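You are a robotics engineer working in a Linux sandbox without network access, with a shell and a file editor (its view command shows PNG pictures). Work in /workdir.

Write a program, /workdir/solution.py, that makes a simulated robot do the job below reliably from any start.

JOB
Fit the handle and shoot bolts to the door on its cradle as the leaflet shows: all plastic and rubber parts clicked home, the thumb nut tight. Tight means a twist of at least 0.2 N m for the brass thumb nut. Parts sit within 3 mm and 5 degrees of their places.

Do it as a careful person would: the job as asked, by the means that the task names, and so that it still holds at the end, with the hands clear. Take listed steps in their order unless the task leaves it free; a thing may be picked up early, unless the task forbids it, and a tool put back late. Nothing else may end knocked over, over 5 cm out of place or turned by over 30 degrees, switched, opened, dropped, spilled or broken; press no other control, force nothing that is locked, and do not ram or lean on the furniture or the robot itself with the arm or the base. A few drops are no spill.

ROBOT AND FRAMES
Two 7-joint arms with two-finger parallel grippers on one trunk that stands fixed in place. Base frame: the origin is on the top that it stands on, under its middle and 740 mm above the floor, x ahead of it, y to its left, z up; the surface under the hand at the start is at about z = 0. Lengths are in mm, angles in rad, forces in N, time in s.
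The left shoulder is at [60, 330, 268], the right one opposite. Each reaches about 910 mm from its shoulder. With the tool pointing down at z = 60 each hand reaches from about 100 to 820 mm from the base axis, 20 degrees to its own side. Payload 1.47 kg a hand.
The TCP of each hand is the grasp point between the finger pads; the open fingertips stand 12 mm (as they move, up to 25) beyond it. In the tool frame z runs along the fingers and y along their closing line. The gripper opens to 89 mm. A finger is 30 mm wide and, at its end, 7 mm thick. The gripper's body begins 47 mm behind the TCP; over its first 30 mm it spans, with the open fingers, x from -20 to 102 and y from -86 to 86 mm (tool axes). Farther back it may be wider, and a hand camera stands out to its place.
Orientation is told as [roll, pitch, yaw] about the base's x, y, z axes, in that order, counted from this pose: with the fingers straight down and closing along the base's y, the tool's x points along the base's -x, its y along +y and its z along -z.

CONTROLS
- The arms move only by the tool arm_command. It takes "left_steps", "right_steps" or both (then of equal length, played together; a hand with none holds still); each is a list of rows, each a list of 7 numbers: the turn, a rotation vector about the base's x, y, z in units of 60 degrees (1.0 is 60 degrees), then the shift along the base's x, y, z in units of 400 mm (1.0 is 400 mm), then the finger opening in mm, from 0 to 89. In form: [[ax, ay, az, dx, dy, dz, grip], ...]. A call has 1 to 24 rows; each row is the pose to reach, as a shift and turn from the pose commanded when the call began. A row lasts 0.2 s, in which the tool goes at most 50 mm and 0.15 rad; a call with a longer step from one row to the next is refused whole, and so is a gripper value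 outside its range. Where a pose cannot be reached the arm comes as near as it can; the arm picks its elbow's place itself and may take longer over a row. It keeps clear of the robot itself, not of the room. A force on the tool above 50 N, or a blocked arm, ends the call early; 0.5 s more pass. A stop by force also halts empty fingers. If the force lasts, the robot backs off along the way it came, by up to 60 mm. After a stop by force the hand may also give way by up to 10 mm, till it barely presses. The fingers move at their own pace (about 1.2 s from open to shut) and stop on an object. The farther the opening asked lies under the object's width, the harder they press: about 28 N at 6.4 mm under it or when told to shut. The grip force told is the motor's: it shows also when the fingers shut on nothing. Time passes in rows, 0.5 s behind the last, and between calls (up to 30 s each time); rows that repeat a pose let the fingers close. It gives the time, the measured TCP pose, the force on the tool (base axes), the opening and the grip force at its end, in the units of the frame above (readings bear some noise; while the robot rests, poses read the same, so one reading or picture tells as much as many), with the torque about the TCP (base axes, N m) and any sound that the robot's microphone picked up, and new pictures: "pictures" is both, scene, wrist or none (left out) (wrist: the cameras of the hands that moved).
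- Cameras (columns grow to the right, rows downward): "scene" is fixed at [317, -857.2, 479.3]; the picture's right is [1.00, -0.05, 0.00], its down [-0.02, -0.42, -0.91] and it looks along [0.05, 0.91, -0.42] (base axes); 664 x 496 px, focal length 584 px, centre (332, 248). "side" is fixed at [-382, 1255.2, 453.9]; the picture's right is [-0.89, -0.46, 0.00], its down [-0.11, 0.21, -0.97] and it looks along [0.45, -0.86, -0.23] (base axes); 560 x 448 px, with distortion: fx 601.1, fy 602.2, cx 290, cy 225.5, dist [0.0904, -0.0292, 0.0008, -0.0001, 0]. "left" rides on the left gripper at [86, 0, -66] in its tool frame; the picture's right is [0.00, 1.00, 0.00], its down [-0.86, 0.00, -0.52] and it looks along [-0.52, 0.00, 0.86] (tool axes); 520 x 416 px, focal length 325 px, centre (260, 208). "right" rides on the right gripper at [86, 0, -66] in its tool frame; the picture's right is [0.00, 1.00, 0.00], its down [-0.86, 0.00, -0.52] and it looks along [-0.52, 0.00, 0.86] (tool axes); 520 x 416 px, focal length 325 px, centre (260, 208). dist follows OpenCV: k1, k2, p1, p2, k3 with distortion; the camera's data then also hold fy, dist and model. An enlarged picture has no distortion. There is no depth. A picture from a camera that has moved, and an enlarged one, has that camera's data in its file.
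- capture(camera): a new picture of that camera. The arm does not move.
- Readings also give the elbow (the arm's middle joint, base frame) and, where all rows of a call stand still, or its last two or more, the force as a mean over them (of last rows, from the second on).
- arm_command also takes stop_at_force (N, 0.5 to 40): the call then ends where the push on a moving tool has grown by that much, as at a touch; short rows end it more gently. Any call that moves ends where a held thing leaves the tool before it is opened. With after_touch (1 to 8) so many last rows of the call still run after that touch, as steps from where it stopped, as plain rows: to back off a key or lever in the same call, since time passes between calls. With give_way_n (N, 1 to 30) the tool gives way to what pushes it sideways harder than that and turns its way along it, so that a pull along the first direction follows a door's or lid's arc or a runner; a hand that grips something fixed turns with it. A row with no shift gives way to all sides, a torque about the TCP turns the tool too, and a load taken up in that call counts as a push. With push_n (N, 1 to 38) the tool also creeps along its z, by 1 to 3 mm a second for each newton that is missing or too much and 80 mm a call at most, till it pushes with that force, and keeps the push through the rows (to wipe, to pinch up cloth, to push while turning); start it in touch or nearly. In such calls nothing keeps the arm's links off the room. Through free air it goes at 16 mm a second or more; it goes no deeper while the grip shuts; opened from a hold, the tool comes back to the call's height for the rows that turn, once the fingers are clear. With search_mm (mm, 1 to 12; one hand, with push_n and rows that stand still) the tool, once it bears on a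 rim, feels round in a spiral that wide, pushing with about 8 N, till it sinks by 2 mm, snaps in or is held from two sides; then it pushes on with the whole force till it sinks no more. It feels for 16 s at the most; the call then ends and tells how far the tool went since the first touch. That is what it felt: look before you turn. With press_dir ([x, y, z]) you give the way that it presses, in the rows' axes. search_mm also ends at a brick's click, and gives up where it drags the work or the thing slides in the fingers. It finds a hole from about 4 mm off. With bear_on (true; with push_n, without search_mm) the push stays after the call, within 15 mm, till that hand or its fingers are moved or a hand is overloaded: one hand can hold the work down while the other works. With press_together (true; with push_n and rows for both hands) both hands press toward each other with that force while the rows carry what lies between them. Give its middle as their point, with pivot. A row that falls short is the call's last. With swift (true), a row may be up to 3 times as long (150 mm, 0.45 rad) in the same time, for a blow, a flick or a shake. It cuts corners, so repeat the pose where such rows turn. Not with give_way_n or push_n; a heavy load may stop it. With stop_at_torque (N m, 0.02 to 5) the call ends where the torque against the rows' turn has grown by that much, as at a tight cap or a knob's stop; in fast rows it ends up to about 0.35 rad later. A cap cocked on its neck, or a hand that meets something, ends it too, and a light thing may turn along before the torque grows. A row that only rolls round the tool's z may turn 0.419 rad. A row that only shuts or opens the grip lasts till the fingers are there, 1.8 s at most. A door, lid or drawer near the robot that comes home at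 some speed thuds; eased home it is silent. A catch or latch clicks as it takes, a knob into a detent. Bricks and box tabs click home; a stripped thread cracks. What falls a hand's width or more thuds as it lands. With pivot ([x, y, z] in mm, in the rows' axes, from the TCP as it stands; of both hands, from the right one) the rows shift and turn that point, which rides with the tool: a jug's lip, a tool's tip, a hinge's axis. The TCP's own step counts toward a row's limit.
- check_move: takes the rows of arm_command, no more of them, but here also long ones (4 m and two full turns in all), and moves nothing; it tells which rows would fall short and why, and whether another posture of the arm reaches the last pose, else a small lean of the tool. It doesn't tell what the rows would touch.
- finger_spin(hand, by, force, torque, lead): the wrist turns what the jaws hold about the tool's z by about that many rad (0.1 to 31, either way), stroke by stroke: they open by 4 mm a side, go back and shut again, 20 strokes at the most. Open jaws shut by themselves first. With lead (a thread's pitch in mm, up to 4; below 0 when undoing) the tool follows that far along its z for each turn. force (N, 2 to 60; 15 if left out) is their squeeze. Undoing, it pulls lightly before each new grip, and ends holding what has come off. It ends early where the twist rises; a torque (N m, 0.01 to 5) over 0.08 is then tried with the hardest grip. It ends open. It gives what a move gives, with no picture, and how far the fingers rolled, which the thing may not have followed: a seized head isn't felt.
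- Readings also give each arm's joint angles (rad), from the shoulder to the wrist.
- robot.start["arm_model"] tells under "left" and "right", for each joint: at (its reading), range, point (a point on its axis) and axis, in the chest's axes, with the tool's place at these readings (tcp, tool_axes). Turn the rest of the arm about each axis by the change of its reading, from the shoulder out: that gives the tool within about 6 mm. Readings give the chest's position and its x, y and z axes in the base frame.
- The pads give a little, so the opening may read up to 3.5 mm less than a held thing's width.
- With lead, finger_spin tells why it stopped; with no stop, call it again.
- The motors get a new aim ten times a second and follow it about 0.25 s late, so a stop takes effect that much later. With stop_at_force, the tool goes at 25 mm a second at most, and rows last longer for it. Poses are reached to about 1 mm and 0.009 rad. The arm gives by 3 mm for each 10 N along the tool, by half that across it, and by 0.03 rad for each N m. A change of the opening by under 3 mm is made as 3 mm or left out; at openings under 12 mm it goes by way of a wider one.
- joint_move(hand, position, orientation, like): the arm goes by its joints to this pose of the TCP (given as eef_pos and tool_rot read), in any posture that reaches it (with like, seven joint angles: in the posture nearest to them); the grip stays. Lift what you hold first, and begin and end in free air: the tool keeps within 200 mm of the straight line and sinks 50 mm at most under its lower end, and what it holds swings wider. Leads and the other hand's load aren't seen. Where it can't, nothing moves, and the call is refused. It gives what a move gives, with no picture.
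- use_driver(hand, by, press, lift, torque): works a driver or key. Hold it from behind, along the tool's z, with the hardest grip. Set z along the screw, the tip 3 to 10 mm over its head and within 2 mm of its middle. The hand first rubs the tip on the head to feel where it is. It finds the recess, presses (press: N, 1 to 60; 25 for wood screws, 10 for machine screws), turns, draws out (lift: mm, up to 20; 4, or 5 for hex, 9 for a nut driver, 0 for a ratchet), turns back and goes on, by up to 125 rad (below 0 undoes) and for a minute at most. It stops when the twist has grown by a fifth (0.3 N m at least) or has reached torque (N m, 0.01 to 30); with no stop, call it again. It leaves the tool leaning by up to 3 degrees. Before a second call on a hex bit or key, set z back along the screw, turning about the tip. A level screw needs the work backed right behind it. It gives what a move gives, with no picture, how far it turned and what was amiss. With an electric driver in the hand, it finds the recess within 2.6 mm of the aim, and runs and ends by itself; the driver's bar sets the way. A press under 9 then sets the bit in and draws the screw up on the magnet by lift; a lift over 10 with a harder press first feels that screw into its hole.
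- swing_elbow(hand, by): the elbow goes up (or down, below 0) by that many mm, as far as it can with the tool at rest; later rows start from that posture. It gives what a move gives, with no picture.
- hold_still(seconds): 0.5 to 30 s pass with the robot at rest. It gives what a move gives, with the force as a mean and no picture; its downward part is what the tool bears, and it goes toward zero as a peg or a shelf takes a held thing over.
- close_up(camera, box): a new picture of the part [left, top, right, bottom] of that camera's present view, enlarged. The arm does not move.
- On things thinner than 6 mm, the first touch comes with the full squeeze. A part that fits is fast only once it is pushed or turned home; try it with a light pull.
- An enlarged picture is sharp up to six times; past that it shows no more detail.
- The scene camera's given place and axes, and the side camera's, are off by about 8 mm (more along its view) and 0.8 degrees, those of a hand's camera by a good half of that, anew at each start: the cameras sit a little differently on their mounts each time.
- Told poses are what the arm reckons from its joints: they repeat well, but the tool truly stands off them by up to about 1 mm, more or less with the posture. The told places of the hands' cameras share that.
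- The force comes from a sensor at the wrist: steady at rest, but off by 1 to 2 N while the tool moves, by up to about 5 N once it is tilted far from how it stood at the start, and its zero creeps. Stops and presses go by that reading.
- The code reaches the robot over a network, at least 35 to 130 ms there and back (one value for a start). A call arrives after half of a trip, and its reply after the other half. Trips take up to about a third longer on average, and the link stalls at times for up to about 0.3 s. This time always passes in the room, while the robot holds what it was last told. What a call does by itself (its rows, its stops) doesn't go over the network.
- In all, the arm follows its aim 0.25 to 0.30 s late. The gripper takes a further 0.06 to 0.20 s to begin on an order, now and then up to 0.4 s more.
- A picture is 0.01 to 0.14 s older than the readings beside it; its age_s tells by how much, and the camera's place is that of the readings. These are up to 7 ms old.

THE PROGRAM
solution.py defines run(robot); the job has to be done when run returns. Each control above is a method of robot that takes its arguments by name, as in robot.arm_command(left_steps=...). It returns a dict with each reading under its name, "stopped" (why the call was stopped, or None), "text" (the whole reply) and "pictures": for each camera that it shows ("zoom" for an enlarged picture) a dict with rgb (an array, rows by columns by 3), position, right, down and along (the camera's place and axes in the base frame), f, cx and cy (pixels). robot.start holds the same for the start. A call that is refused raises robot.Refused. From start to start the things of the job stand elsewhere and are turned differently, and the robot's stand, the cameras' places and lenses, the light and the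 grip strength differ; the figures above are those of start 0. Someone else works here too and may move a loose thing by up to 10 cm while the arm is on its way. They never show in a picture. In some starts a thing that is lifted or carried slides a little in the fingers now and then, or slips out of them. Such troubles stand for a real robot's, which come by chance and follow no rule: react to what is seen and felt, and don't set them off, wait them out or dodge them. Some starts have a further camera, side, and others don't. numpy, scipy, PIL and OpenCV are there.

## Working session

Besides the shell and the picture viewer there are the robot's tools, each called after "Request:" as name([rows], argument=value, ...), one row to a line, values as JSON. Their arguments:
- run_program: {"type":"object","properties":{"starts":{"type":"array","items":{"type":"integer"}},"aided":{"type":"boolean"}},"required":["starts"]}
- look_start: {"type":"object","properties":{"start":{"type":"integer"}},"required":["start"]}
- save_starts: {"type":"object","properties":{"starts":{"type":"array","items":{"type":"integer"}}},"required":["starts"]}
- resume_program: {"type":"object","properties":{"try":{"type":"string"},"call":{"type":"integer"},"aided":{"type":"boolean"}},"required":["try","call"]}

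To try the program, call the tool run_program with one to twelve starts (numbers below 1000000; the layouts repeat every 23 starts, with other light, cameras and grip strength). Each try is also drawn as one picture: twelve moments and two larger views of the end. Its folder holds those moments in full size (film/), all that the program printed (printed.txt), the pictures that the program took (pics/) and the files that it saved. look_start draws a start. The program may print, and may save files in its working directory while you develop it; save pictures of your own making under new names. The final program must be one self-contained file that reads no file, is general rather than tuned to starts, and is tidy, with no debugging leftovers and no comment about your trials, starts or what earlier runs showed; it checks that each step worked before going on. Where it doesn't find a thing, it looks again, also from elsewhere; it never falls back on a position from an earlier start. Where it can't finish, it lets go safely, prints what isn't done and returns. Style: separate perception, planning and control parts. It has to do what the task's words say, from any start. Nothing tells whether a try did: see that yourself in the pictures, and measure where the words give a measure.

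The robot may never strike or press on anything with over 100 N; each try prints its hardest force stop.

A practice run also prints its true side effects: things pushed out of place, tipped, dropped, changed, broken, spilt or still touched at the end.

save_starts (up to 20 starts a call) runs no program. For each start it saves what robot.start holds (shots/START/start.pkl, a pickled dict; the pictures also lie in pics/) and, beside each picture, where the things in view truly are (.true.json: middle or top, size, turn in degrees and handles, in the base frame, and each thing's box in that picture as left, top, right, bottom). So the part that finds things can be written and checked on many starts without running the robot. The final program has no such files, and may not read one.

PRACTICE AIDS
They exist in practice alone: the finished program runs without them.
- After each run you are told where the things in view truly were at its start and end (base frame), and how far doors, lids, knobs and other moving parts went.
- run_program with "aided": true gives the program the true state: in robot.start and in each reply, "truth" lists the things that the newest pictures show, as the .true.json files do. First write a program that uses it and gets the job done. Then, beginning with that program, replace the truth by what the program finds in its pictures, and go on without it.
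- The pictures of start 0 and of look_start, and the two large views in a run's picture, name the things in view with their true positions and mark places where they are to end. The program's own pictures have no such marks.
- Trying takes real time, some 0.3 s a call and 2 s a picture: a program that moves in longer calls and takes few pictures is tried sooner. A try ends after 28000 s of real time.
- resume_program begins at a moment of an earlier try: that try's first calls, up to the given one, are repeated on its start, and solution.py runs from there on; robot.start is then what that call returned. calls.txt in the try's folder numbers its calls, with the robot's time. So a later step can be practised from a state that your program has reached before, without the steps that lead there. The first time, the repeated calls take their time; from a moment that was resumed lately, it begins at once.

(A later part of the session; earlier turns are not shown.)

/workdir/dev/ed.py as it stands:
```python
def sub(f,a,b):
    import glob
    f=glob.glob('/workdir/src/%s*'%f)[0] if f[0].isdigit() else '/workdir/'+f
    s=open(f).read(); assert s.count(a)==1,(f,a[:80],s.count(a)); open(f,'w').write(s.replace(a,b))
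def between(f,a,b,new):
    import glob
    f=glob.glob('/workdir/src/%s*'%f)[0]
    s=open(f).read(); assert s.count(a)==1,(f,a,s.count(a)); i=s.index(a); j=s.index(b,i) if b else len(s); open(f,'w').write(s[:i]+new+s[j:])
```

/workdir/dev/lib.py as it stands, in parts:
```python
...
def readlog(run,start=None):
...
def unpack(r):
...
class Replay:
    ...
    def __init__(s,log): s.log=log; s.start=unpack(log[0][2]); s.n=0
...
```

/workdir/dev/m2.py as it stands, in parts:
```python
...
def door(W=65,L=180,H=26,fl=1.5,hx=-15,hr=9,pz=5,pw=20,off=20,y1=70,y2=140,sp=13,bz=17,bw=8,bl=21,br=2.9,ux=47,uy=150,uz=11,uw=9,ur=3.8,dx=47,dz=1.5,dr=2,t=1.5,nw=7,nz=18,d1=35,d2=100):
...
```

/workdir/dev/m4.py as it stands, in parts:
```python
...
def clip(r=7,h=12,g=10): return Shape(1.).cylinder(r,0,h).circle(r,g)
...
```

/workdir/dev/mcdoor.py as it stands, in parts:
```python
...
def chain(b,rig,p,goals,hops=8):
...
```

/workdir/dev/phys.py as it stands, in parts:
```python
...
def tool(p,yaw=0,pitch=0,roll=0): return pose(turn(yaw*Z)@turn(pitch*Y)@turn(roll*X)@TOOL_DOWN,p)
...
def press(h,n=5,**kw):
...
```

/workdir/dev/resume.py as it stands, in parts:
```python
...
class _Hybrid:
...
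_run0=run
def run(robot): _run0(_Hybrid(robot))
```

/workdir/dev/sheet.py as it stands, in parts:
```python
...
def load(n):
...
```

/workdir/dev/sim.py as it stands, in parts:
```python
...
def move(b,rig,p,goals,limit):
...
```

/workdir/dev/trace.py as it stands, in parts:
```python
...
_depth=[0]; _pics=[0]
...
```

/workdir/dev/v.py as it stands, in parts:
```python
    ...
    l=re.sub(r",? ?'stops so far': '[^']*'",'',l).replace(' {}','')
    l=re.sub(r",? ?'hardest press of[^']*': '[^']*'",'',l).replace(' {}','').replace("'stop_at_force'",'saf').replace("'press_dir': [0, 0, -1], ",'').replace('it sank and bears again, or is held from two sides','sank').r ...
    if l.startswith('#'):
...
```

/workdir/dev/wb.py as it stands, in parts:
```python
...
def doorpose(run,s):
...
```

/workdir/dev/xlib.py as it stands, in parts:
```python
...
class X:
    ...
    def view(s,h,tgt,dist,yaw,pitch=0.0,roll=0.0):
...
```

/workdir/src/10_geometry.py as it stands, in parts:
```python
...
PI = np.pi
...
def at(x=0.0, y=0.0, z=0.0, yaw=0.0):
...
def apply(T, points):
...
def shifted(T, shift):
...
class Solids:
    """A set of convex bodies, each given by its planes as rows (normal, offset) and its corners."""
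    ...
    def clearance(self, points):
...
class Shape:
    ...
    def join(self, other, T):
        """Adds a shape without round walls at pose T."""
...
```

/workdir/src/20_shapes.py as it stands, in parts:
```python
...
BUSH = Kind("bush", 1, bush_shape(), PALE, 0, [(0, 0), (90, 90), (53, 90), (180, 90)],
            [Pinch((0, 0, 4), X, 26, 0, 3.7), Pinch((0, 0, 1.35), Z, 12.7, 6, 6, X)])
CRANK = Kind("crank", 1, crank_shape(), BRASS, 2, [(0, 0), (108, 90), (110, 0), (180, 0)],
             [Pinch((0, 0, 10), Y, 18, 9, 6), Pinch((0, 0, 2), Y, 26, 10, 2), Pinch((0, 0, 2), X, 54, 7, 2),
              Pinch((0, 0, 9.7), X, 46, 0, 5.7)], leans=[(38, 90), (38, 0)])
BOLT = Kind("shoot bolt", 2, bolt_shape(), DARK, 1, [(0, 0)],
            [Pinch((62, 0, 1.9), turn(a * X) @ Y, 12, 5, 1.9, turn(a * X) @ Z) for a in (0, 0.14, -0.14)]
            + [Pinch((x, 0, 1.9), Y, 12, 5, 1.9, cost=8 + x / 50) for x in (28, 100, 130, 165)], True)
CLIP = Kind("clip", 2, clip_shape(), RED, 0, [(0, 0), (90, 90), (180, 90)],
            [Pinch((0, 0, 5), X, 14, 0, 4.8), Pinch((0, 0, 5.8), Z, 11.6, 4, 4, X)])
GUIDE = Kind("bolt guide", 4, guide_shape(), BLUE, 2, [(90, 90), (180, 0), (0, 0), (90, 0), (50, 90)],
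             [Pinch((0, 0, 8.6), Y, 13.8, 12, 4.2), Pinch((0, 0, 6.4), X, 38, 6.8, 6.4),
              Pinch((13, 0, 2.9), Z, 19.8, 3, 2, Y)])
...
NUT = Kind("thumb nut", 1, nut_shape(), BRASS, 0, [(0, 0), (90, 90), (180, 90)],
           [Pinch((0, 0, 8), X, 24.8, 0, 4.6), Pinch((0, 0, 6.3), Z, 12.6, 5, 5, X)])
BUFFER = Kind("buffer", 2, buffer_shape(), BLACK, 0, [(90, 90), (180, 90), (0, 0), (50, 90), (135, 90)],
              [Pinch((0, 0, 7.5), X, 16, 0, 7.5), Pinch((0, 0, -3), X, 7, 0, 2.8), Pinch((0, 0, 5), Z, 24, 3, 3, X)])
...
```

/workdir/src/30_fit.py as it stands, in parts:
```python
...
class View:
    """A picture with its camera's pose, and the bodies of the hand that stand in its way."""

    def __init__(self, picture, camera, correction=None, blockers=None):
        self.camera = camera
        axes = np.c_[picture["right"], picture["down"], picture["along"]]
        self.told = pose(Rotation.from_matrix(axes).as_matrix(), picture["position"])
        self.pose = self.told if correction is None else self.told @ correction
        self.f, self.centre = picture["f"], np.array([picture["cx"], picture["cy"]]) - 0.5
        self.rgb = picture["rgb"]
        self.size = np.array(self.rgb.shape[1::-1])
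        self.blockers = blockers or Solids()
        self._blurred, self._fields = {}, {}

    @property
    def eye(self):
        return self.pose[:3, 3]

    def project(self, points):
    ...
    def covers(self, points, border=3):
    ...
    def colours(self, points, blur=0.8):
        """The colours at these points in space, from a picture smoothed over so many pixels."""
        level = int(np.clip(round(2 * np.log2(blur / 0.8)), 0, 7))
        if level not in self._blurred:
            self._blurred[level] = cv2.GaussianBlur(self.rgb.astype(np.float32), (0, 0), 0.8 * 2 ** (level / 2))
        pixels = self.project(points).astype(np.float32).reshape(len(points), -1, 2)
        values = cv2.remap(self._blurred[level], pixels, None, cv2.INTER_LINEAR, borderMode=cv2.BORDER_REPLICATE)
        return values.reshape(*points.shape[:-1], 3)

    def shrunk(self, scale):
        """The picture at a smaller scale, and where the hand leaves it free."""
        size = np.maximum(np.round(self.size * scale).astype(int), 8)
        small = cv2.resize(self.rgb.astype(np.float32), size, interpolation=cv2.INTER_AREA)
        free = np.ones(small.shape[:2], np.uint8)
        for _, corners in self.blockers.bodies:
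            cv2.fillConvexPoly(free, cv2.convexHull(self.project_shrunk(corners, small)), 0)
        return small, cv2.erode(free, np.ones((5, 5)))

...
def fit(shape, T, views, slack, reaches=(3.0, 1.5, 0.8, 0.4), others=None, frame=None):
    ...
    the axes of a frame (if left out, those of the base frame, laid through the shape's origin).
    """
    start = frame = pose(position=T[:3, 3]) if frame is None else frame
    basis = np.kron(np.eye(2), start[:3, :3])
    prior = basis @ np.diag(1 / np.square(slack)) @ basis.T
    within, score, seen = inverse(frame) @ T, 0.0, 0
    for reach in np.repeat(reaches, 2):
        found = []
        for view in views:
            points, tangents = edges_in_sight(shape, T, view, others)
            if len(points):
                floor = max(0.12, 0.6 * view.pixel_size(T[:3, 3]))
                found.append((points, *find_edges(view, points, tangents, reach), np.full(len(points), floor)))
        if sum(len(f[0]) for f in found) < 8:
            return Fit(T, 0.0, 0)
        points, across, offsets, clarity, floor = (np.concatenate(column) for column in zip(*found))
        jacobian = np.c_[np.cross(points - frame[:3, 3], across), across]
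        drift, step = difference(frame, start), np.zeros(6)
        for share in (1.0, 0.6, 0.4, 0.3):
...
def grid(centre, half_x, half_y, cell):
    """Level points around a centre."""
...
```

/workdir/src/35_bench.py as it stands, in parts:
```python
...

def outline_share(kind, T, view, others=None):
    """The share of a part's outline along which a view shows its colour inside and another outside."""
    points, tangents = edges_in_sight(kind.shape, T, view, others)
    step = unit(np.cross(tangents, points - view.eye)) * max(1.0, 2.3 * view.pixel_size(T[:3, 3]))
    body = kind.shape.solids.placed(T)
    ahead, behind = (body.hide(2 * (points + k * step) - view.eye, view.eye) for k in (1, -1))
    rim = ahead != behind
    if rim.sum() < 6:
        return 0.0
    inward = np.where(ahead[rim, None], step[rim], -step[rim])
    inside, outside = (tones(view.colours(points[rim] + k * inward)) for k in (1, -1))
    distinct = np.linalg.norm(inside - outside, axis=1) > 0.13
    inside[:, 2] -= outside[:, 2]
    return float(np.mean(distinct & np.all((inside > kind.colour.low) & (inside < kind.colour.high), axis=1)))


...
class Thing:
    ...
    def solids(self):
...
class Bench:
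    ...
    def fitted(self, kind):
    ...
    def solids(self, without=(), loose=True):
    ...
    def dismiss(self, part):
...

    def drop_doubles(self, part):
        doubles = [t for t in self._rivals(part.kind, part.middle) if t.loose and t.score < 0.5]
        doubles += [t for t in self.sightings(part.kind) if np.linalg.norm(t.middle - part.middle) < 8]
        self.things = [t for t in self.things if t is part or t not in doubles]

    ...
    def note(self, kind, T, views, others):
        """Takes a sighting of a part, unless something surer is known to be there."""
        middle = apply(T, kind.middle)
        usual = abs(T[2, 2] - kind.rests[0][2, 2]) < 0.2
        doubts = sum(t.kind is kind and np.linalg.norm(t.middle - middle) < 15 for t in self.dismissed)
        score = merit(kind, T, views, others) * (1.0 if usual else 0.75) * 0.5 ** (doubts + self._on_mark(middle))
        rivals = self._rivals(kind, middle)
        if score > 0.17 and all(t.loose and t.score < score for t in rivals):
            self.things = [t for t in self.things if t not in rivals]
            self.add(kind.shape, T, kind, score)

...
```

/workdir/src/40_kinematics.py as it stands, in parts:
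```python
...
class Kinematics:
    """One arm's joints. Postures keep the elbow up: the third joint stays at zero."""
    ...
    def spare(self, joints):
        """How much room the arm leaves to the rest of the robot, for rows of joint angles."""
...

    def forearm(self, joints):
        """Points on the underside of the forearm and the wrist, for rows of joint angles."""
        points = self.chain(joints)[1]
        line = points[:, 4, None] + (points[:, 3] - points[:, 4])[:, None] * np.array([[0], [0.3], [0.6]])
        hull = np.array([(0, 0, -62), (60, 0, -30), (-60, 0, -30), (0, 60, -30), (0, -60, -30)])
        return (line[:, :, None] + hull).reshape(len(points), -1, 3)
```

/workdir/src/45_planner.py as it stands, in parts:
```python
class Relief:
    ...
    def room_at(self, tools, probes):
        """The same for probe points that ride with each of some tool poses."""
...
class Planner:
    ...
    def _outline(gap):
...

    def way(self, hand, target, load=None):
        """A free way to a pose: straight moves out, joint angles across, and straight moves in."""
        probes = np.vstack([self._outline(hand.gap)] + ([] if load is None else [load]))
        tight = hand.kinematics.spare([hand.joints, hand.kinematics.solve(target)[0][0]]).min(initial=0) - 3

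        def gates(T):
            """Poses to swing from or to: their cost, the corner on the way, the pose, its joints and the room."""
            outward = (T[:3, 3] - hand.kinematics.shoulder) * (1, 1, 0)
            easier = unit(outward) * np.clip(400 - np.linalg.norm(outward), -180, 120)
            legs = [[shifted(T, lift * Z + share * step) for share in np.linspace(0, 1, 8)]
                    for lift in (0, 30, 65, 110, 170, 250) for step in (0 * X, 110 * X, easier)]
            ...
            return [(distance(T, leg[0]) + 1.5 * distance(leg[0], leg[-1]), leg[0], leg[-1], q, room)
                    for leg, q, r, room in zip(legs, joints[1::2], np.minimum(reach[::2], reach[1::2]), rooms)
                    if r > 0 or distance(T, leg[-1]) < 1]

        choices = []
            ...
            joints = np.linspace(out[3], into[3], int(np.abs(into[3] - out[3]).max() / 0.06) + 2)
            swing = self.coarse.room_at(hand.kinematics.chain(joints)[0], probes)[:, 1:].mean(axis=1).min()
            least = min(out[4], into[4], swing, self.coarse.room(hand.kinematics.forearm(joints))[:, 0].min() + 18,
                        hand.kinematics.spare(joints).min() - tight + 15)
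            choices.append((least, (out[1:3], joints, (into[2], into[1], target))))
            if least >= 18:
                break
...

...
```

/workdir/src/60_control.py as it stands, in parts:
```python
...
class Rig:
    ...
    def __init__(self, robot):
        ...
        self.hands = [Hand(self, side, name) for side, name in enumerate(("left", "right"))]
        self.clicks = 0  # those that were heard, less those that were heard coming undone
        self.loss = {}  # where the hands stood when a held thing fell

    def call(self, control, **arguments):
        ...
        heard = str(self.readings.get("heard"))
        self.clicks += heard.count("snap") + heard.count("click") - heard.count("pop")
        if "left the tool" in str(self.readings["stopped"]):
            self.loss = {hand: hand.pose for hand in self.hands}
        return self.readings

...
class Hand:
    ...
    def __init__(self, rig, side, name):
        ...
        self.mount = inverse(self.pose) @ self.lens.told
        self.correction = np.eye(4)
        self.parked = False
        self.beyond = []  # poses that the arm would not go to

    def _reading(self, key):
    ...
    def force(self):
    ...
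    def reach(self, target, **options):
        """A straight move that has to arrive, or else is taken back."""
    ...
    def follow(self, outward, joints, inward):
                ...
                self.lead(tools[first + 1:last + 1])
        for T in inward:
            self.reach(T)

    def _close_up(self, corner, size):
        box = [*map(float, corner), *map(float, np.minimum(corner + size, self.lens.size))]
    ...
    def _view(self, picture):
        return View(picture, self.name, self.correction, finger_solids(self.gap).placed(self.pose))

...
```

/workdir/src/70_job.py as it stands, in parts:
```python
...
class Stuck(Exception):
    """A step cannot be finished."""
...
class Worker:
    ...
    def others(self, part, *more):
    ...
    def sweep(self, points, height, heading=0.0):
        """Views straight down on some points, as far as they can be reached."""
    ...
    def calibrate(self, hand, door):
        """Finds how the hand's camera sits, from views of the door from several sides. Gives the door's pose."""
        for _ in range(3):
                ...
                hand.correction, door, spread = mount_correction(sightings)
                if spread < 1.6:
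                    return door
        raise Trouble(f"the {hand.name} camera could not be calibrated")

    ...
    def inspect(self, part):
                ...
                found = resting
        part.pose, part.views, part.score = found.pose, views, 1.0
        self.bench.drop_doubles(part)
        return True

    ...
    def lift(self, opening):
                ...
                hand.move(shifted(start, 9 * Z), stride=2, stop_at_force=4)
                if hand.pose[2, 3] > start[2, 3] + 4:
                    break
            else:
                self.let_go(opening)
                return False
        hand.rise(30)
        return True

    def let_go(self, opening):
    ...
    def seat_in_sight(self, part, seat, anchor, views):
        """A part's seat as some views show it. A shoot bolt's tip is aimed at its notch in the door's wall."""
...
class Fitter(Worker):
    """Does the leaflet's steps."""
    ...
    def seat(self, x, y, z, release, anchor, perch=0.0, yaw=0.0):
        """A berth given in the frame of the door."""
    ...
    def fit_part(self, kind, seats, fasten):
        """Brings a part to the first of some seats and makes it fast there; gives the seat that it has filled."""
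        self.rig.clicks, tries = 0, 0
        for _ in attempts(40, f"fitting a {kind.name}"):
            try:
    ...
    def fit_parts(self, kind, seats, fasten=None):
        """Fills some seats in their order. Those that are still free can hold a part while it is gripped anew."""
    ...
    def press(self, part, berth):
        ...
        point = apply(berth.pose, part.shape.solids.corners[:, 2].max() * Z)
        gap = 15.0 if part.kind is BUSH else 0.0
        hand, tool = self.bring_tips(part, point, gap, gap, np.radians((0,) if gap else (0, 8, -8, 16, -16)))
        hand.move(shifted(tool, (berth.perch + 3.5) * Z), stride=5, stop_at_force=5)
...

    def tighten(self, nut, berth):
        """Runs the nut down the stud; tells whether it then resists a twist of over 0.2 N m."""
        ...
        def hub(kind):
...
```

```bash
cd /workdir/dev && export PYTHONPATH=.:$PYTHONPATH && cat > wb3.py <<'E'
from lib import *
from wb import doorpose
import re
for s in (67,78,82):
    log=readlog(48,s); st=unpack(log[0][2])
    print(s,'start',{c:st['pictures'][c]['rgb'].reshape(-1,3).mean(0).round() for c in('left','right')})
    D=doorpose(48,s)
    for l in open('/workdir/runs/048_start%d/out.txt'%s):
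        m=re.match(r'== carry_door \[(\S+) (\S+) (\S+) y(\S+)',l)
        if m: D2=at(float(m[1]),float(m[2]),float(m[3]),np.radians(float(m[4])))
        m=re.match(r'#\d+ t([\d.]+)',l)
        if m: t=float(m[1])
        if l.startswith('done: lay the door'): td=t
    res={'left':[],'right':[]}
    for n,kw,r in log:
        if n=='close_up':
            t=r['time']; P=apply(D if t<td-25 else D2,grid((25,0,2),12,150,6.))
            v=View(unpack(r)['pictures']['zoom'],kw['camera']); ok=v.covers(P)
            if ok.mean()>.15: res[kw['camera']].append('%.0f:%s'%(t,','.join('%d'%x for x in np.median(v.colours(P[ok]),axis=0))))
    for c in res: print(' ',c,' '.join(res[c][::max(len(res[c])//14,1)]))
E
python wb3.py
```

```text
67 start {'left': array([105.,  96.,  88.]), 'right': array([35., 41., 40.])}Traceback (most recent call last):
  File "/workdir/dev/wb3.py", line 17, in <module>
    t=r['time']; P=apply(D if t<td-25 else D2,grid((25,0,2),12,150,6.))
      ~^^^^^^^^
KeyError: 'time'
```

Request:
save_starts(starts=[2020,2021,2022,2023,2024,2025,2026,2027,2028,2029,2030,2031,2032,2033,2034,2035,2036,2037,2038,2039])

```text
shots/2020: start.pkl, pics/000_scene.true.json, pics/000_right.true.json, pics/000_left.true.json, pics/000_side.true.json
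shots/2021: start.pkl, pics/000_scene.true.json, pics/000_right.true.json, pics/000_left.true.json, pics/000_side.true.json
shots/2022: start.pkl, pics/000_scene.true.json, pics/000_right.true.json, pics/000_left.true.json, pics/000_side.true.json
shots/2023: start.pkl, pics/000_scene.true.json, pics/000_right.true.json, pics/000_left.true.json, pics/000_side.true.json
shots/2024: start.pkl, pics/000_scene.true.json, pics/000_right.true.json, pics/000_left.true.json, pics/000_side.true.json
shots/2025: start.pkl, pics/000_scene.true.json, pics/000_right.true.json, pics/000_left.true.json, pics/000_side.true.json
shots/2026: start.pkl, pics/000_scene.true.json, pics/000_right.true.json, pics/000_left.true.json, pics/000_side.true.json
shots/2027: start.pkl, pics/000_scene.true.json, pics/000_right.true.json, pics/000_left.true.json, pics/000_side.true.json
shots/2028: start.pkl, pics/000_scene.true.json, pics/000_right.true.json, pics/000_left.true.json, pics/000_side.true.json
shots/2029: start.pkl, pics/000_scene.true.json, pics/000_right.true.json, pics/000_left.true.json, pics/000_side.true.json
shots/2030: start.pkl, pics/000_scene.true.json, pics/000_right.true.json, pics/000_left.true.json, pics/000_side.true.json
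shots/2031: start.pkl, pics/000_scene.true.json, pics/000_right.true.json, pics/000_left.true.json, pics/000_side.true.json
shots/2032: start.pkl, pics/000_scene.true.json, pics/000_right.true.json, pics/000_left.true.json, pics/000_side.true.json
shots/2033: start.pkl, pics/000_scene.true.json, pics/000_right.true.json, pics/000_left.true.json, pics/000_side.true.json
shots/2034: start.pkl, pics/000_scene.true.json, pics/000_right.true.json, pics/000_left.true.json, pics/000_side.true.json
shots/2035: start.pkl, pics/000_scene.true.json, pics/000_right.true.json, pics/000_left.true.json, pics/000_side.true.json
shots/2036: start.pkl, pics/000_scene.true.json, pics/000_right.true.json, pics/000_left.true.json, pics/000_side.true.json
shots/2037: start.pkl, pics/000_scene.true.json, pics/000_right.true.json, pics/000_left.true.json, pics/000_side.true.json
shots/2038: start.pkl, pics/000_scene.true.json, pics/000_right.true.json, pics/000_left.true.json, pics/000_side.true.json
shots/2039: start.pkl, pics/000_scene.true.json, pics/000_right.true.json, pics/000_left.true.json, pics/000_side.true.json
```

Request:
save_starts(starts=[2040,2041,2042,2043,2044,2045,2046,2047,2048,2049,2050,2051,2052,2053,2054,2055,2056,2057,2058,2059])

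```text
shots/2040: start.pkl, pics/000_scene.true.json, pics/000_right.true.json, pics/000_left.true.json, pics/000_side.true.json
shots/2041: start.pkl, pics/000_scene.true.json, pics/000_right.true.json, pics/000_left.true.json, pics/000_side.true.json
shots/2042: start.pkl, pics/000_scene.true.json, pics/000_right.true.json, pics/000_left.true.json, pics/000_side.true.json
shots/2043: start.pkl, pics/000_scene.true.json, pics/000_right.true.json, pics/000_left.true.json, pics/000_side.true.json
shots/2044: start.pkl, pics/000_scene.true.json, pics/000_right.true.json, pics/000_left.true.json, pics/000_side.true.json
shots/2045: start.pkl, pics/000_scene.true.json, pics/000_right.true.json, pics/000_left.true.json, pics/000_side.true.json
shots/2046: start.pkl, pics/000_scene.true.json, pics/000_right.true.json, pics/000_left.true.json, pics/000_side.true.json
shots/2047: start.pkl, pics/000_scene.true.json, pics/000_right.true.json, pics/000_left.true.json, pics/000_side.true.json
shots/2048: start.pkl, pics/000_scene.true.json, pics/000_right.true.json, pics/000_left.true.json, pics/000_side.true.json
shots/2049: start.pkl, pics/000_scene.true.json, pics/000_right.true.json, pics/000_left.true.json, pics/000_side.true.json
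shots/2050: start.pkl, pics/000_scene.true.json, pics/000_right.true.json, pics/000_left.true.json, pics/000_side.true.json
shots/2051: start.pkl, pics/000_scene.true.json, pics/000_right.true.json, pics/000_left.true.json, pics/000_side.true.json
shots/2052: start.pkl, pics/000_scene.true.json, pics/000_right.true.json, pics/000_left.true.json, pics/000_side.true.json
shots/2053: start.pkl, pics/000_scene.true.json, pics/000_right.true.json, pics/000_left.true.json, pics/000_side.true.json
shots/2054: start.pkl, pics/000_scene.true.json, pics/000_right.true.json, pics/000_left.true.json, pics/000_side.true.json
shots/2055: start.pkl, pics/000_scene.true.json, pics/000_right.true.json, pics/000_left.true.json, pics/000_side.true.json
shots/2056: start.pkl, pics/000_scene.true.json, pics/000_right.true.json, pics/000_left.true.json, pics/000_side.true.json
shots/2057: start.pkl, pics/000_scene.true.json, pics/000_right.true.json, pics/000_left.true.json, pics/000_side.true.json
shots/2058: start.pkl, pics/000_scene.true.json, pics/000_right.true.json, pics/000_left.true.json, pics/000_side.true.json
shots/2059: start.pkl, pics/000_scene.true.json, pics/000_right.true.json, pics/000_left.true.json, pics/000_side.true.json
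```

```bash
cd /workdir/dev && export PYTHONPATH=.:$PYTHONPATH && sed -i "s/        if n=='close_up':/        if isinstance(r,dict): t=r.get('time',t)\n        if n=='close_up':/; s/t=r\['time'\]; P=/P=/" wb3.py && python wb3.py
```

```text
67 start {'left': array([105.,  96.,  88.]), 'right': array([35., 41., 40.])}
  left 60:134,130,128 66:138,135,135 68:129,124,122 73:151,146,143 77:124,119,116 100:119,116,114 100:44,43,44 110:137,131,129 114:144,139,137 114:136,131,129 118:161,159,164 122:127,123,123 135:100,96,95 138:99,95,94 146:110,107,104 167:114,111,109 167:38,38,39 244:125,121,117 1270:130,126,123 1280:120,115,111 1369:141,136,135 1412:143,137,133
  right 16:38,47,53 40:37,48,53 262:43,55,63 308:42,53,60 393:38,49,56 540:42,53,60 627:39,50,57 757:39,50,56 871:35,45,51 1072:40,51,58 1160:46,58,65 1270:40,51,60 1327:42,53,62 1386:26,32,35 1479:39,51,60
78 start {'left': array([120., 111., 103.]), 'right': array([108.,  98.,  84.])}
  left 19:132,128,126 70:156,152,150 78:154,150,148 86:154,150,148 115:118,116,114 162:134,131,129 224:120,117,115 239:149,146,147 317:166,163,164 345:148,144,143 354:182,183,188 373:151,147,143 406:122,117,115 415:123,118,117 671:164,163,168 798:138,134,135 842:141,137,134 928:139,133,130
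  right 37:165,155,150 44:150,139,134 49:116,107,103 52:170,160,154 59:152,143,139 202:133,125,121 224:118,109,108 272:141,131,124 434:164,155,155 464:59,56,53 500:170,161,162 620:161,150,148 684:177,168,166 779:160,153,152 820:41,38,36 825:159,148,141 866:148,142,144 896:125,116,112 906:71,68,70 949:169,161,159 954:174,166,166
82 start {'left': array([116., 109., 102.]), 'right': array([110.,  99.,  86.])}
  left 57:132,127,123 62:145,140,140 65:127,122,118 70:140,135,131 74:135,129,125 97:97,92,90 97:47,45,45 104:141,135,132 104:140,133,129 157:100,95,92 157:42,40,40 209:118,114,109 220:115,109,103 337:136,129,124 344:157,153,157 373:116,109,106 380:103,97,94 468:104,98,73 474:113,107,101
  right 16:132,125,121 26:149,143,144 38:149,142,139 196:133,127,126 209:112,107,106 236:146,139,138 286:152,146,148 324:147,140,136 507:132,123,119 585:131,122,119 738:112,105,102 799:100,95,97 849:103,82,92 1073:85,78,77 1137:170,163,169
```

```bash
cd /workdir && cat > dev/wb2.py <<'E'
import pickle,glob,numpy as np,cv2
np.set_printoptions(suppress=True)
rows=[];ims=[]
for f in glob.glob('/workdir/shots/*/start.pkl'):
    s=pickle.load(open(f,'rb'))
    for c in s['pictures']:
        im=s['pictures'][c]['rgb'].astype(np.float32); m=im.reshape(-1,3).mean(0); g=im.mean(2)
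        noise=np.median(np.abs(g-cv2.GaussianBlur(g,(0,0),1)))
        sharp=np.percentile(np.abs(cv2.GaussianBlur(g,(0,0),.7)-cv2.GaussianBlur(g,(0,0),1.4)),99.5)/np.percentile(np.abs(cv2.GaussianBlur(g,(0,0),2)-cv2.GaussianBlur(g,(0,0),4)),99.5)
        rows.append((int(f.split('/')[3]),c[:2],m.mean(),np.log(m[0]/m[1]),np.log(m[1]/m[2]),(im.max(2)>250).mean(),noise,sharp)); ims.append(s['pictures'][c]['rgb'])
a=np.array([r[2:] for r in rows],float); print(len(a)); print(np.percentile(a,[0,1,5,50,95,99,100],axis=0).round(2))
pick=[]
for k in(0,1,2,4,5):
    o=np.argsort(a[:,k]); print([(rows[i][0],rows[i][1],float(round(a[i,k],2))) for i in list(o[:4])+list(o[-4:])]); pick+=[o[0],o[-1]]
pick+=list(np.argsort(a[:,0])[[1,-2]])
t=[cv2.putText(cv2.resize(ims[i],(300,240)),'%s%s'%rows[i][:2],(4,18),0,.6,(255,255,0),2) for i in pick]
cv2.imwrite('/tmp/a.png',np.vstack([np.hstack(t[k:k+4]) for k in(0,4,8)])[...,::-1])
E
python dev/wb2.py
```

```text
332
[[ 66.92  -0.08  -0.02   0.     0.45   0.5 ]
 [ 72.01  -0.01  -0.     0.     0.48   0.59]
 [ 78.76   0.01   0.02   0.     0.56   0.66]
 [103.8    0.06   0.09   0.     0.96   0.86]
 [135.09   0.14   0.19   0.01   1.58   1.12]
 [147.82   0.16   0.23   0.05   1.69   1.2 ]
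 [156.33   0.2    0.26   0.11   1.75   1.22]]
[(11, 'ri', 66.92), (2028, 'le', 70.4), (2027, 'ri', 70.71), (18, 'le', 71.38), (2046, 'si', 148.78), (6, 'sc', 149.34), (2047, 'sc', 154.59), (12, 'ri', 156.33)]
[(2027, 'sc', -0.08), (2057, 'si', -0.02), (2011, 'si', -0.02), (2023, 'sc', -0.01), (2017, 'ri', 0.16), (18, 'ri', 0.16), (2040, 'ri', 0.19), (18, 'si', 0.2)]
[(2027, 'sc', -0.02), (2011, 'si', -0.01), (2033, 'le', -0.01), (2004, 'si', -0.0), (18, 'ri', 0.23), (2017, 'ri', 0.23), (2049, 'ri', 0.25), (2040, 'ri', 0.26)]
[(2041, 'le', 0.45), (2013, 'ri', 0.46), (5, 'le', 0.48), (9, 'ri', 0.48), (15, 'sc', 1.7), (19, 'le', 1.7), (2028, 'sc', 1.71), (16, 'sc', 1.75)]
[(2049, 'ri', 0.5), (11, 'ri', 0.55), (2005, 'le', 0.58), (13, 'ri', 0.59), (2045, 'sc', 1.2), (2059, 'ri', 1.2), (21, 'le', 1.2), (11, 'le', 1.22)]
```

View /tmp/a.png

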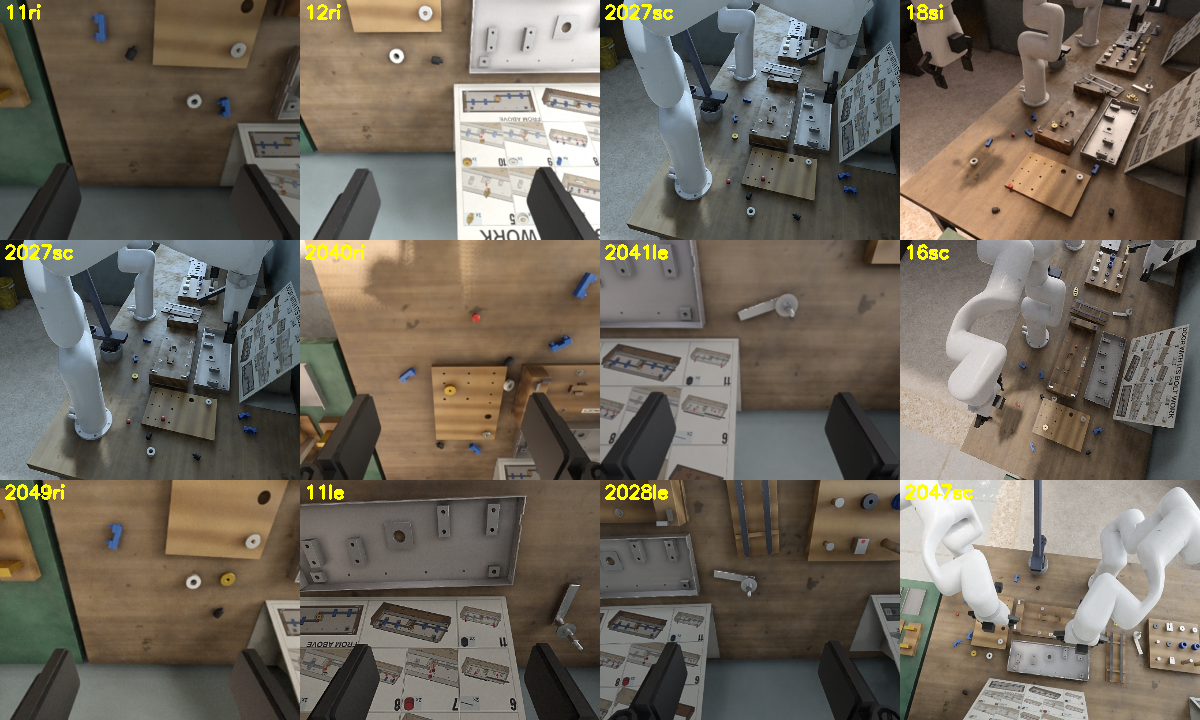

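```bash
cd /workdir && mkdir -p dev/keep48 && cp src/*.py dev/keep48/ && cd dev && export PYTHONPATH=.:$PYTHONPATH && cat > e61.py <<'E'
from ed import *
# A: colour balance
sub('30','''    def __init__(self, picture, camera, correction=None, blockers=None):
        self.camera = camera
''','''    def __init__(self, picture, camera, correction=np.eye(4), gain=1.0, blockers=None):
        self.camera, self.raw = camera, picture["rgb"]
''')
sub('30','''        self.pose = self.told if correction is None else self.told @ correction
        self.f, self.centre = picture["f"], np.array([picture["cx"], picture["cy"]]) - 0.5
        self.rgb = picture["rgb"]
        self.size = np.array(self.rgb.shape[1::-1])
        self.blockers = blockers or Solids()
        self._blurred, self._fields = {}, {}
''','''        self.f, self.centre = picture["f"], np.array([picture["cx"], picture["cy"]]) - 0.5
        self.size = np.array(self.raw.shape[1::-1])
        self.blockers = blockers or Solids()
        self.adjust(correction, gain)

    def adjust(self, correction, gain):
        """Makes up for how the camera sits on its mount, and for its brightness and colour cast."""
        self.pose, self.rgb = self.told @ correction, (self.raw * gain).astype(np.float32)
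        self._blurred, self._fields = {}, {}
''')
sub('30','cv2.GaussianBlur(self.rgb.astype(np.float32), (0, 0)','cv2.GaussianBlur(self.rgb, (0, 0)')
sub('30','cv2.resize(self.rgb.astype(np.float32), size','cv2.resize(self.rgb, size')
sub('35','''def outline_share(''','''def colour_balance(views, door):
    """The gains for red, green and blue with which some views show the door's inside as a middle grey."""
    floor = apply(door, grid((25, 0, 2), 12, 150, 6.0))
    seen = np.median(np.vstack([view.colours(floor)[view.covers(floor)] for view in views]), axis=0) + 1
    return np.clip(seen.mean(), 110, 255) * np.array([1.03, 0.995, 0.975]) / seen


def outline_share(''')
sub('60','''        self.correction = np.eye(4)
''','''        self.correction, self.gain = np.eye(4), np.clip(75 / self.lens.rgb.mean(), 1, 4)
''')
sub('60','self.correction, finger_solids','self.correction, self.gain, finger_solids')
sub('70','''"""Finds how the hand's camera sits, from views of the door from several sides. Gives the door's pose."""''',
 '''"""Finds how the hand's camera sits and shows colours, from several views of the door. Gives the door's pose."""''')
sub('70','''                if spread < 1.6:
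''','''                if spread < 1.6:
                    hand.gain = hand.gain * colour_balance([view for view, _ in sightings], door)
''')
sub('70','''        for view in views:
            view.pose = view.told @ min(self.hands, key=lambda hand: hand.name != view.camera).correction
''','''        for hand, view in itertools.product(self.hands, views):
            if view.camera == hand.name:
                view.adjust(hand.correction, hand.gain)
''')
# B: load against the arms
sub('40','''    def forearm(self''','''    def spare_for_load(self, tools, load):
        """How much room is left between the shoulders or upper arms and some points that ride with the tool."""
        x, y, z = np.vstack([apply(T, load) for T in tools]).T
        return np.hypot(x - self.shoulder[0], np.abs(y) - abs(self.shoulder[1]))[z > 160].min(initial=np.inf) - 115

    def forearm(self''')
sub('45','''    def way(self, hand, target, load=None):''','''    def way(self, hand, target, load=np.zeros((0, 3))):''')
sub('45','''np.vstack([self._outline(hand.gap)] + ([] if load is None else [load]))''','''np.vstack([self._outline(hand.gap), load])''')
sub('45','''            swing = self.coarse.room_at(hand.kinematics.chain(joints)[0], probes)[:, 1:].mean(axis=1).min()
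''','''            tools = hand.kinematics.chain(joints)[0]
            swing = self.coarse.room_at(tools, probes)[:, 1:].mean(axis=1).min()
''')
sub('45','''                        hand.kinematics.spare(joints).min() - tight + 15)
''','''                        hand.kinematics.spare(joints).min() - tight + 15,
                        hand.kinematics.spare_for_load([out[1], *tools, into[1]], load) + 10)
''')
# C: doubles of fitted parts
sub('35','''    def drop_doubles(''','''    def is_fitted(self, kind, T):
        """Whether a pose lies in a part of its kind that is fitted already."""
        points = apply(T, kind.shape.points[::4])
        return any(np.median(t.solids.clearance(points)) < 3 for t in self.fitted(kind))

    def drop_doubles(''')
sub('35','''        if score > 0.17 and all(t.loose and t.score < score for t in rivals):''','''        if score > 0.17 and all(t.loose and t.score < score for t in rivals) and not self.is_fitted(kind, T):''')
sub('70','''        part.pose, part.views, part.score = found.pose, views, 1.0
''','''        if self.bench.is_fitted(kind, found.pose):
            self.bench.dismiss(part)
            return False
        part.pose, part.views, part.score = found.pose, views, 1.0
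''')
# D: the bush under the crank
sub('60','''        self.clicks = 0  # those that were heard, less those that were heard coming undone
''','''        self.clicks = self.pops = 0  # the clicks that were heard and have held, and those that came undone
''')
sub('60','''- heard.count("pop")
''','''- heard.count("pop")
        self.pops += heard.count("pop")
''')
sub('60','''        self.parked = False
        self.beyond''','''        self.parked = False
        self.tare = 0.0  # the upward force last read in free air
        self.beyond''')
sub('60','''        for T in inward:
            self.reach(T)
''','''        for T in inward:
            self.reach(T)
        self.tare = self.force[2]
''')
sub('70','''                if hand.pose[2, 3] > start[2, 3] + 4:
                    break
            else:
                self.let_go(opening)
                return False
''','''                risen = hand.pose[2, 3] > start[2, 3] + 4
                if risen:
                    break
            laden = risen and part.kind is CLIP and hand.force[2] < hand.tare - 1.1  # the crank has come along
            if laden:
                hand.move(start, stride=2, stop_at_force=8)
            if laden or not risen:
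                self.let_go(opening)
                return False
''')
sub('70','''        self.rig.clicks, tries = 0, 0
        for _ in''','''        self.rig.clicks = self.rig.pops = tries = 0
        for _ in''')
sub('70','''        gap = 15.0 if part.kind is BUSH else 0.0
''','''        gap = {BUSH: 15.0, CRANK: 14.0}.get(part.kind, 0.0)
''')
sub('70','''    def tighten(self''','''    def press_clip(self, clip, berth):
        """The same for a clip. Where that rocks the bush out of its click, it is pressed back by the crank's hub."""
        crank = berth.anchor
        return self.press(clip, berth) or self.rig.pops and self.press(crank, berth._replace(
            pose=shifted(crank.pose, (berth.pose[:3, 3] - nearest_pin(crank.pose, berth.pose)) * (1, 1, 0))))

    def tighten(self''')
E
python - <<'E'
import re
s=open('/workdir/dev/e61.py').read()
i=s.index("sub('70','''    def tighten(self'''")
s=s[:i]+'''sub('70',"""    def tighten(self""",\'\'\'    def press_clip(self, clip, berth):
        """The same for a clip. Where that rocks the bush out of its click, it is pressed back by the crank's hub."""
        if not self.press(clip, berth) and self.rig.pops:
            crank = berth.anchor
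            self.press(crank, berth._replace(pose=self.seat_in_sight(clip, crank.pose, crank, clip.views)))
        return self.rig.clicks > 0

    def tighten(self\'\'\')
sub('70',"""            self.fit_parts(kind, [self.seat(*place, z, 2.5, anchor, perch=1.7) for place in places], self.press)
""","""            seats = [self.seat(*place, z, 2.5, anchor, perch=1.7) for place in places]
            self.fit_parts(kind, seats, self.press_clip if kind is CLIP else self.press)
""")
# E: last look
sub('70',"""    def steps(self):""",\'\'\'    def look_over(self):
        """Looks whether the fitted parts that show from above are still in their places."""
        unseen = [part for kind in (BOLT, CLIP, GUIDE, NUT, BUFFER) for part in self.bench.fitted(kind)]
        for heading in (0, PI, PI / 2, -PI / 2):
            views = self.sweep([np.mean([part.middle for part in unseen], axis=0)], 300, heading)
            unseen = [part for part in unseen if merit(part.kind, part.pose, views, self.others(part)) < 0.17]
            if not unseen:
                return
        raise Stuck("not seen in its place: " + ", ".join(part.kind.name for part in unseen))

    def steps(self):\'\'\')
sub('70',"""BUFFER_BOSSES, 12, bench.door))]""","""BUFFER_BOSSES, 12, bench.door)),
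                ("see all parts in their places", self.look_over)]""")
sub('dev/trace.py',"_mc=mount_correction","""_cb=colour_balance
def colour_balance(*a):
    r=_cb(*a); print('  mount gain',r); return r
_lo=Fitter.look_over
def _look_over(self):
    global merit
    m=merit
    def merit(k,*a):
        _depth[0]+=1; r=m(k,*a); _depth[0]-=1; print('  > merit',k.name,'%.2f'%r); return r
    _lo(self)
Fitter.look_over=_look_over
_mc=mount_correction""")
'''
open('/workdir/dev/e61.py','w').write(s)
E
python e61.py && cd .. && awk 'length>120' src/*.py; grep -n "View(" dev/lib.py dev/sim.py dev/mcdoor.py dev/cases.py | cut -c1-160; grep -n "^#350 \|^#351 " runs/048_start80/out.txt | cut -c1-60; grep -n "t.*57[45]" runs/048_start80/calls.txt | head -5; cat dev/build.py
```

```text
dev/lib.py:66:            v=View(p,corr[p['hand']] if corr else None); v.hand=p['hand']; v.name=k; v.tool=pose(p['pose'][1],p['pose'][0]); v.p=p
512:#350 t575.7 arm_c  r 283.1,-74.2,161.1 0.0,-0.042,-2.354
515:#351 t577.1 joint  r 275.4,-84.5,186.9 -0.002,0.251,-2.0
"""build.py [--final] [extra files...]: concatenates src/*.py (+ dev extras) into solution.py"""
import glob,sys
args=[a for a in sys.argv[1:] if not a.startswith('--')]
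text=''.join(open(f).read() for f in sorted(glob.glob('/workdir/src/*.py'))).rstrip()+'\n'
if '--final' not in sys.argv:
    for a in args+['dev/record.py']: text+='\n\n'+open('/workdir/'+a).read()
compile(text,'solution.py','exec')
open('/workdir/solution.py','w').write(text); print(len(text.splitlines()),'lines')
```

```bash
cd /workdir && sed -i "s/corr\[p\['hand'\]\] if corr else None/corr[p['hand']] if corr else np.eye(4)/" dev/lib.py && sed -n '349,352p' runs/048_start80/calls.txt | cut -c1-80; echo '{"try":"048_start80","call":350}' > dev/resume.json; python dev/build.py dev/trace.py dev/resume.py && cat > dev/dry.py <<'E'
"""dry run of the resume harness: stops at the first live call"""
import os,sys
os.makedirs('/tmp/dry',exist_ok=True); os.chdir('/tmp/dry')
t=open('/workdir/solution.py').read(); t=t[:t.index('def run(robot): _run0(_Hybrid(robot))')]
ns={}; exec(compile(t,'s','exec'),ns)
class Live:
    class Refused(Exception): pass
    def __getattr__(s,n):
        def f(**k): print('LIVE',n); sys.stdout.flush(); os._exit(0)
        return f
ns['_tm']=__import__('time'); ns['_run0'](ns['_Hybrid'](Live()))
E
time python dev/dry.py 2>&1 | grep -i "diverg\|LIVE\|error\|done\|gain\|press\|touch" | cut -c1-170 | tail -22
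```

```text
349 574.7 s arm_command
350 575.7 s arm_command
351 577.1 s joint_move
352 577.1 s close_up
3021 lines
  mount gain [1.00770355 0.99926756 0.99272542]
  mount gain [1.01798679 0.99613967 0.98550229]
done: look at the bench
    ns['_tm']=__import__('time'); ns['_run0'](ns['_Hybrid'](Live()))
RuntimeError: call 117: close_up but log has arm_command
real	0m43.585s
user	0m51.325s
sys	0m0.770s
```

```bash
cd /workdir && cat > dev/old48.py <<'E'
def colour_balance(*a): return 1.0
Kinematics.spare_for_load=lambda *a: np.inf
E
python dev/build.py dev/trace.py dev/old48.py dev/resume.py; time python dev/dry.py 2>&1 | grep -i "diverg\|LIVE\|error\|done\|gain\|press\|touch" | cut -c1-170 | tail -22
```

```text
3025 lines
done: look at the bench
done: put the handle into its nest
done: lay the door on the cradle
== press bush@[259.1 -75.6 59.6 y-180.0 t0.1] B[259.2 -75.1 58.0 y-0.0 t0.0]
  < touch (right [259.2 -75.1 91.3 y-90.0 t180.0]) 0.0s
  < press True 0.1s
done: click the bush home
done: put the crank on the spindle
done: put the shoot bolts on their pins
== fit_parts clip (B[241.2 -74.1 74.0 y-0.0 t0.0] B[281.2 -74.0 74.0 y-0.0 t0.0]) <bound method Fitter.press_clip of <Fitter object at 0x7f7caab1fe00>>
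== press clip@[239.7 -76.8 75.8 y-90.2 t0.1] B[239.8 -76.7 74.0 y-0.0 t0.0]
  < touch (right [235.8 -76.7 110.5 y-0.0 t180.0]) 0.1s
  < press True 0.2s
== press clip@[279.4 -76.8 75.7 y-89.9 t0.2] B[279.5 -76.9 74.0 y-0.0 t0.0]
  < touch (right [282.3 -74.1 110.5 y45.0 t180.0]) 0.1s
  < press False 0.2s
== press crank@[261.2 -74.0 66.0 y-179.8 t0.2] B[259.5 -76.5 66.0 y-179.8 t0.2]
  < touch (right [259.5 -76.5 108.1 y-0.0 t180.0]) 0.1s
LIVE joint_move
real	1m27.620s
user	1m52.043s
sys	0m0.646s
```

Request:
resume_program(try="048_start80", call=350)

```text
start 80: the program ran to its end; ended at 1279 s after 344 calls; force stops 0; side effects: none; picture: runs/052_start80/film.png
truly, at the start (base frame, mm): door handle middle [568.0, 248.0, 43.0], turned 175.0 degrees; loft door panel middle [456.0, -44.0, 13.0], turned -88.0 degrees; bolt crank middle [236.0, 306.0, 8.0], turned 117.0 degrees; shoot bolt middle [185.0, 228.0, 19.0], turned 0.0 degrees; shoot bolt middle [185.0, 182.0, 19.0], turned 0.0 degrees; spindle washer middle [397.0, -326.0, 23.0], turned -92.0 degrees; spindle bush middle [493.0, -382.0, 7.0], turned -30.0 degrees; push-on clip middle [330.0, -70.0, 18.0], turned -24.0 degrees; door buffer middle [404.0, -497.0, 8.0], turned 149.0 degrees; push-on clip middle [205.0, -200.0, 18.0], turned -118.0 degrees; door buffer middle [312.0, -557.0, 8.0], turned 6.0 degrees; bolt guide middle [366.0, -548.0, 7.0], turned 86.0 degrees; bolt guide middle [175.0, -153.0, 7.0], turned 159.0 degrees; bolt guide middle [97.0, -459.0, 7.0], turned -48.0 degrees; bolt guide middle [507.0, -323.0, 7.0], turned 107.0 degrees; brass thumb nut middle [196.0, -535.0, 7.0], turned 160.0 degrees
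truly, at the end (base frame, mm): door handle middle [260.0, -106.0, 55.0], turned -90.0 degrees; loft door panel middle [278.0, -75.0, 65.0], turned -90.0 degrees; bolt crank middle [260.0, -75.0, 74.0], turned 88.0 degrees; shoot bolt middle [280.0, -169.0, 72.0], turned -90.0 degrees; shoot bolt middle [240.0, 20.0, 72.0], turned 90.0 degrees; spindle washer middle [260.0, -75.0, 83.0], turned -92.0 degrees; spindle bush middle [260.0, -75.0, 60.0], turned -31.0 degrees; push-on clip middle [280.0, -75.0, 80.0], turned 6.0 degrees; door buffer middle [321.0, -225.0, 69.0], turned -20.0 degrees; push-on clip middle [240.0, -74.0, 80.0], turned -13.0 degrees; door buffer middle [320.0, 75.0, 69.0], turned -178.0 degrees; bolt guide middle [239.0, 65.0, 73.0], turned -90.0 degrees; bolt guide middle [280.0, -215.0, 73.0], turned 90.0 degrees; bolt guide middle [240.0, -5.0, 73.0], turned -90.0 degrees; bolt guide middle [280.0, -145.0, 73.0], turned -90.0 degrees; brass thumb nut middle [260.0, -75.0, 91.0], turned -124.0 degrees

END calls 344 sim 1279.2 real 961 cpu 133
```

```bash
cd /workdir; sed -n '/== press crank/,/done: click the clips/p' runs/052_start80/out.txt | grep -v "close_\|joint\|seat shift" | sed "s|'head pan, tilt': \[[^]]*\],* *||; s|'press_dir': \[0, 0, -1\], ||; s|'stops so far[^}]*||" | cut -c1-150 | head -50; grep "merit" runs/052_start80/out.txt | tr '\n' ' '; tail -3 runs/052_start80/out.txt | cut -c1-100
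```

```text
== press crank@[261.2 -74.0 66.0 y-179.8 t0.2] B[259.5 -76.5 66.0 y-179.8 t0.2]
  < touch (right [259.5 -76.5 108.1 y-0.0 t180.0]) 0.0s
#2 t608.7 arm_c  r 259.9,-76.6,162.9 0.002,0.004,-3.141 F0.1,1.1,0.3 g14.1/0  
#3 t611.3 arm_c {'stop_at_force': 5} r 259.4,-75.9,113.4 0.0,-0.005,-3.141 F0.2,1.1,0.7 g14.1/0  
#4 t613.1 arm_c {'push_n': 13, 'give_way_n': 2} r 259.6,-75.1,106.0 -0.004,-0.001,-3.142 F-1.3,-0.6,13.4 g14.1/0  
#5 t616.0 arm_c {'push_n': 25, 'give_way_n': 2} r 259.2,-75.3,106.1 -0.005,-0.001,-3.142 F-3.2,-0.5,25.4 g11.6/5  {'heard': 'snap'}
#6 t617.8 arm_c  r 260.0,-74.3,106.7 0.005,-0.009,3.14 F0.3,0.9,0.9 g14.4/0  
#7 t618.8 arm_c  r 259.8,-75.2,161.0 0.005,-0.009,3.14 F0.0,1.2,0.4 g14.4/0  
  < press True 0.1s
done: click the clips home
  > merit shoot bolt 0.50   > merit shoot bolt 0.50   > merit clip 0.72   > merit clip 0.79   > merit bolt guide 0.75   > merit bolt guide 0.85   > merit bolt guide 0.71   > merit bolt guide 0.79   > merit thumb nut 0.76   > merit buffer 0.86   > merit buffer 0.71 #343 t1276.0 joint  r 473.1,-456.1,293.1 0.005,0.272,-0.918 F-0.5,0.2,-0.3 g0.0/22  
#344 t1279.2 joint  r 170.0,-824.3,330.4 0.0,0.005,-1.833 F-0.2,0.6,-0.1 g0.0/23  
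All steps are done.
```

```bash
cd /workdir && python dev/build.py dev/trace.py
```

```text
2998 lines
```

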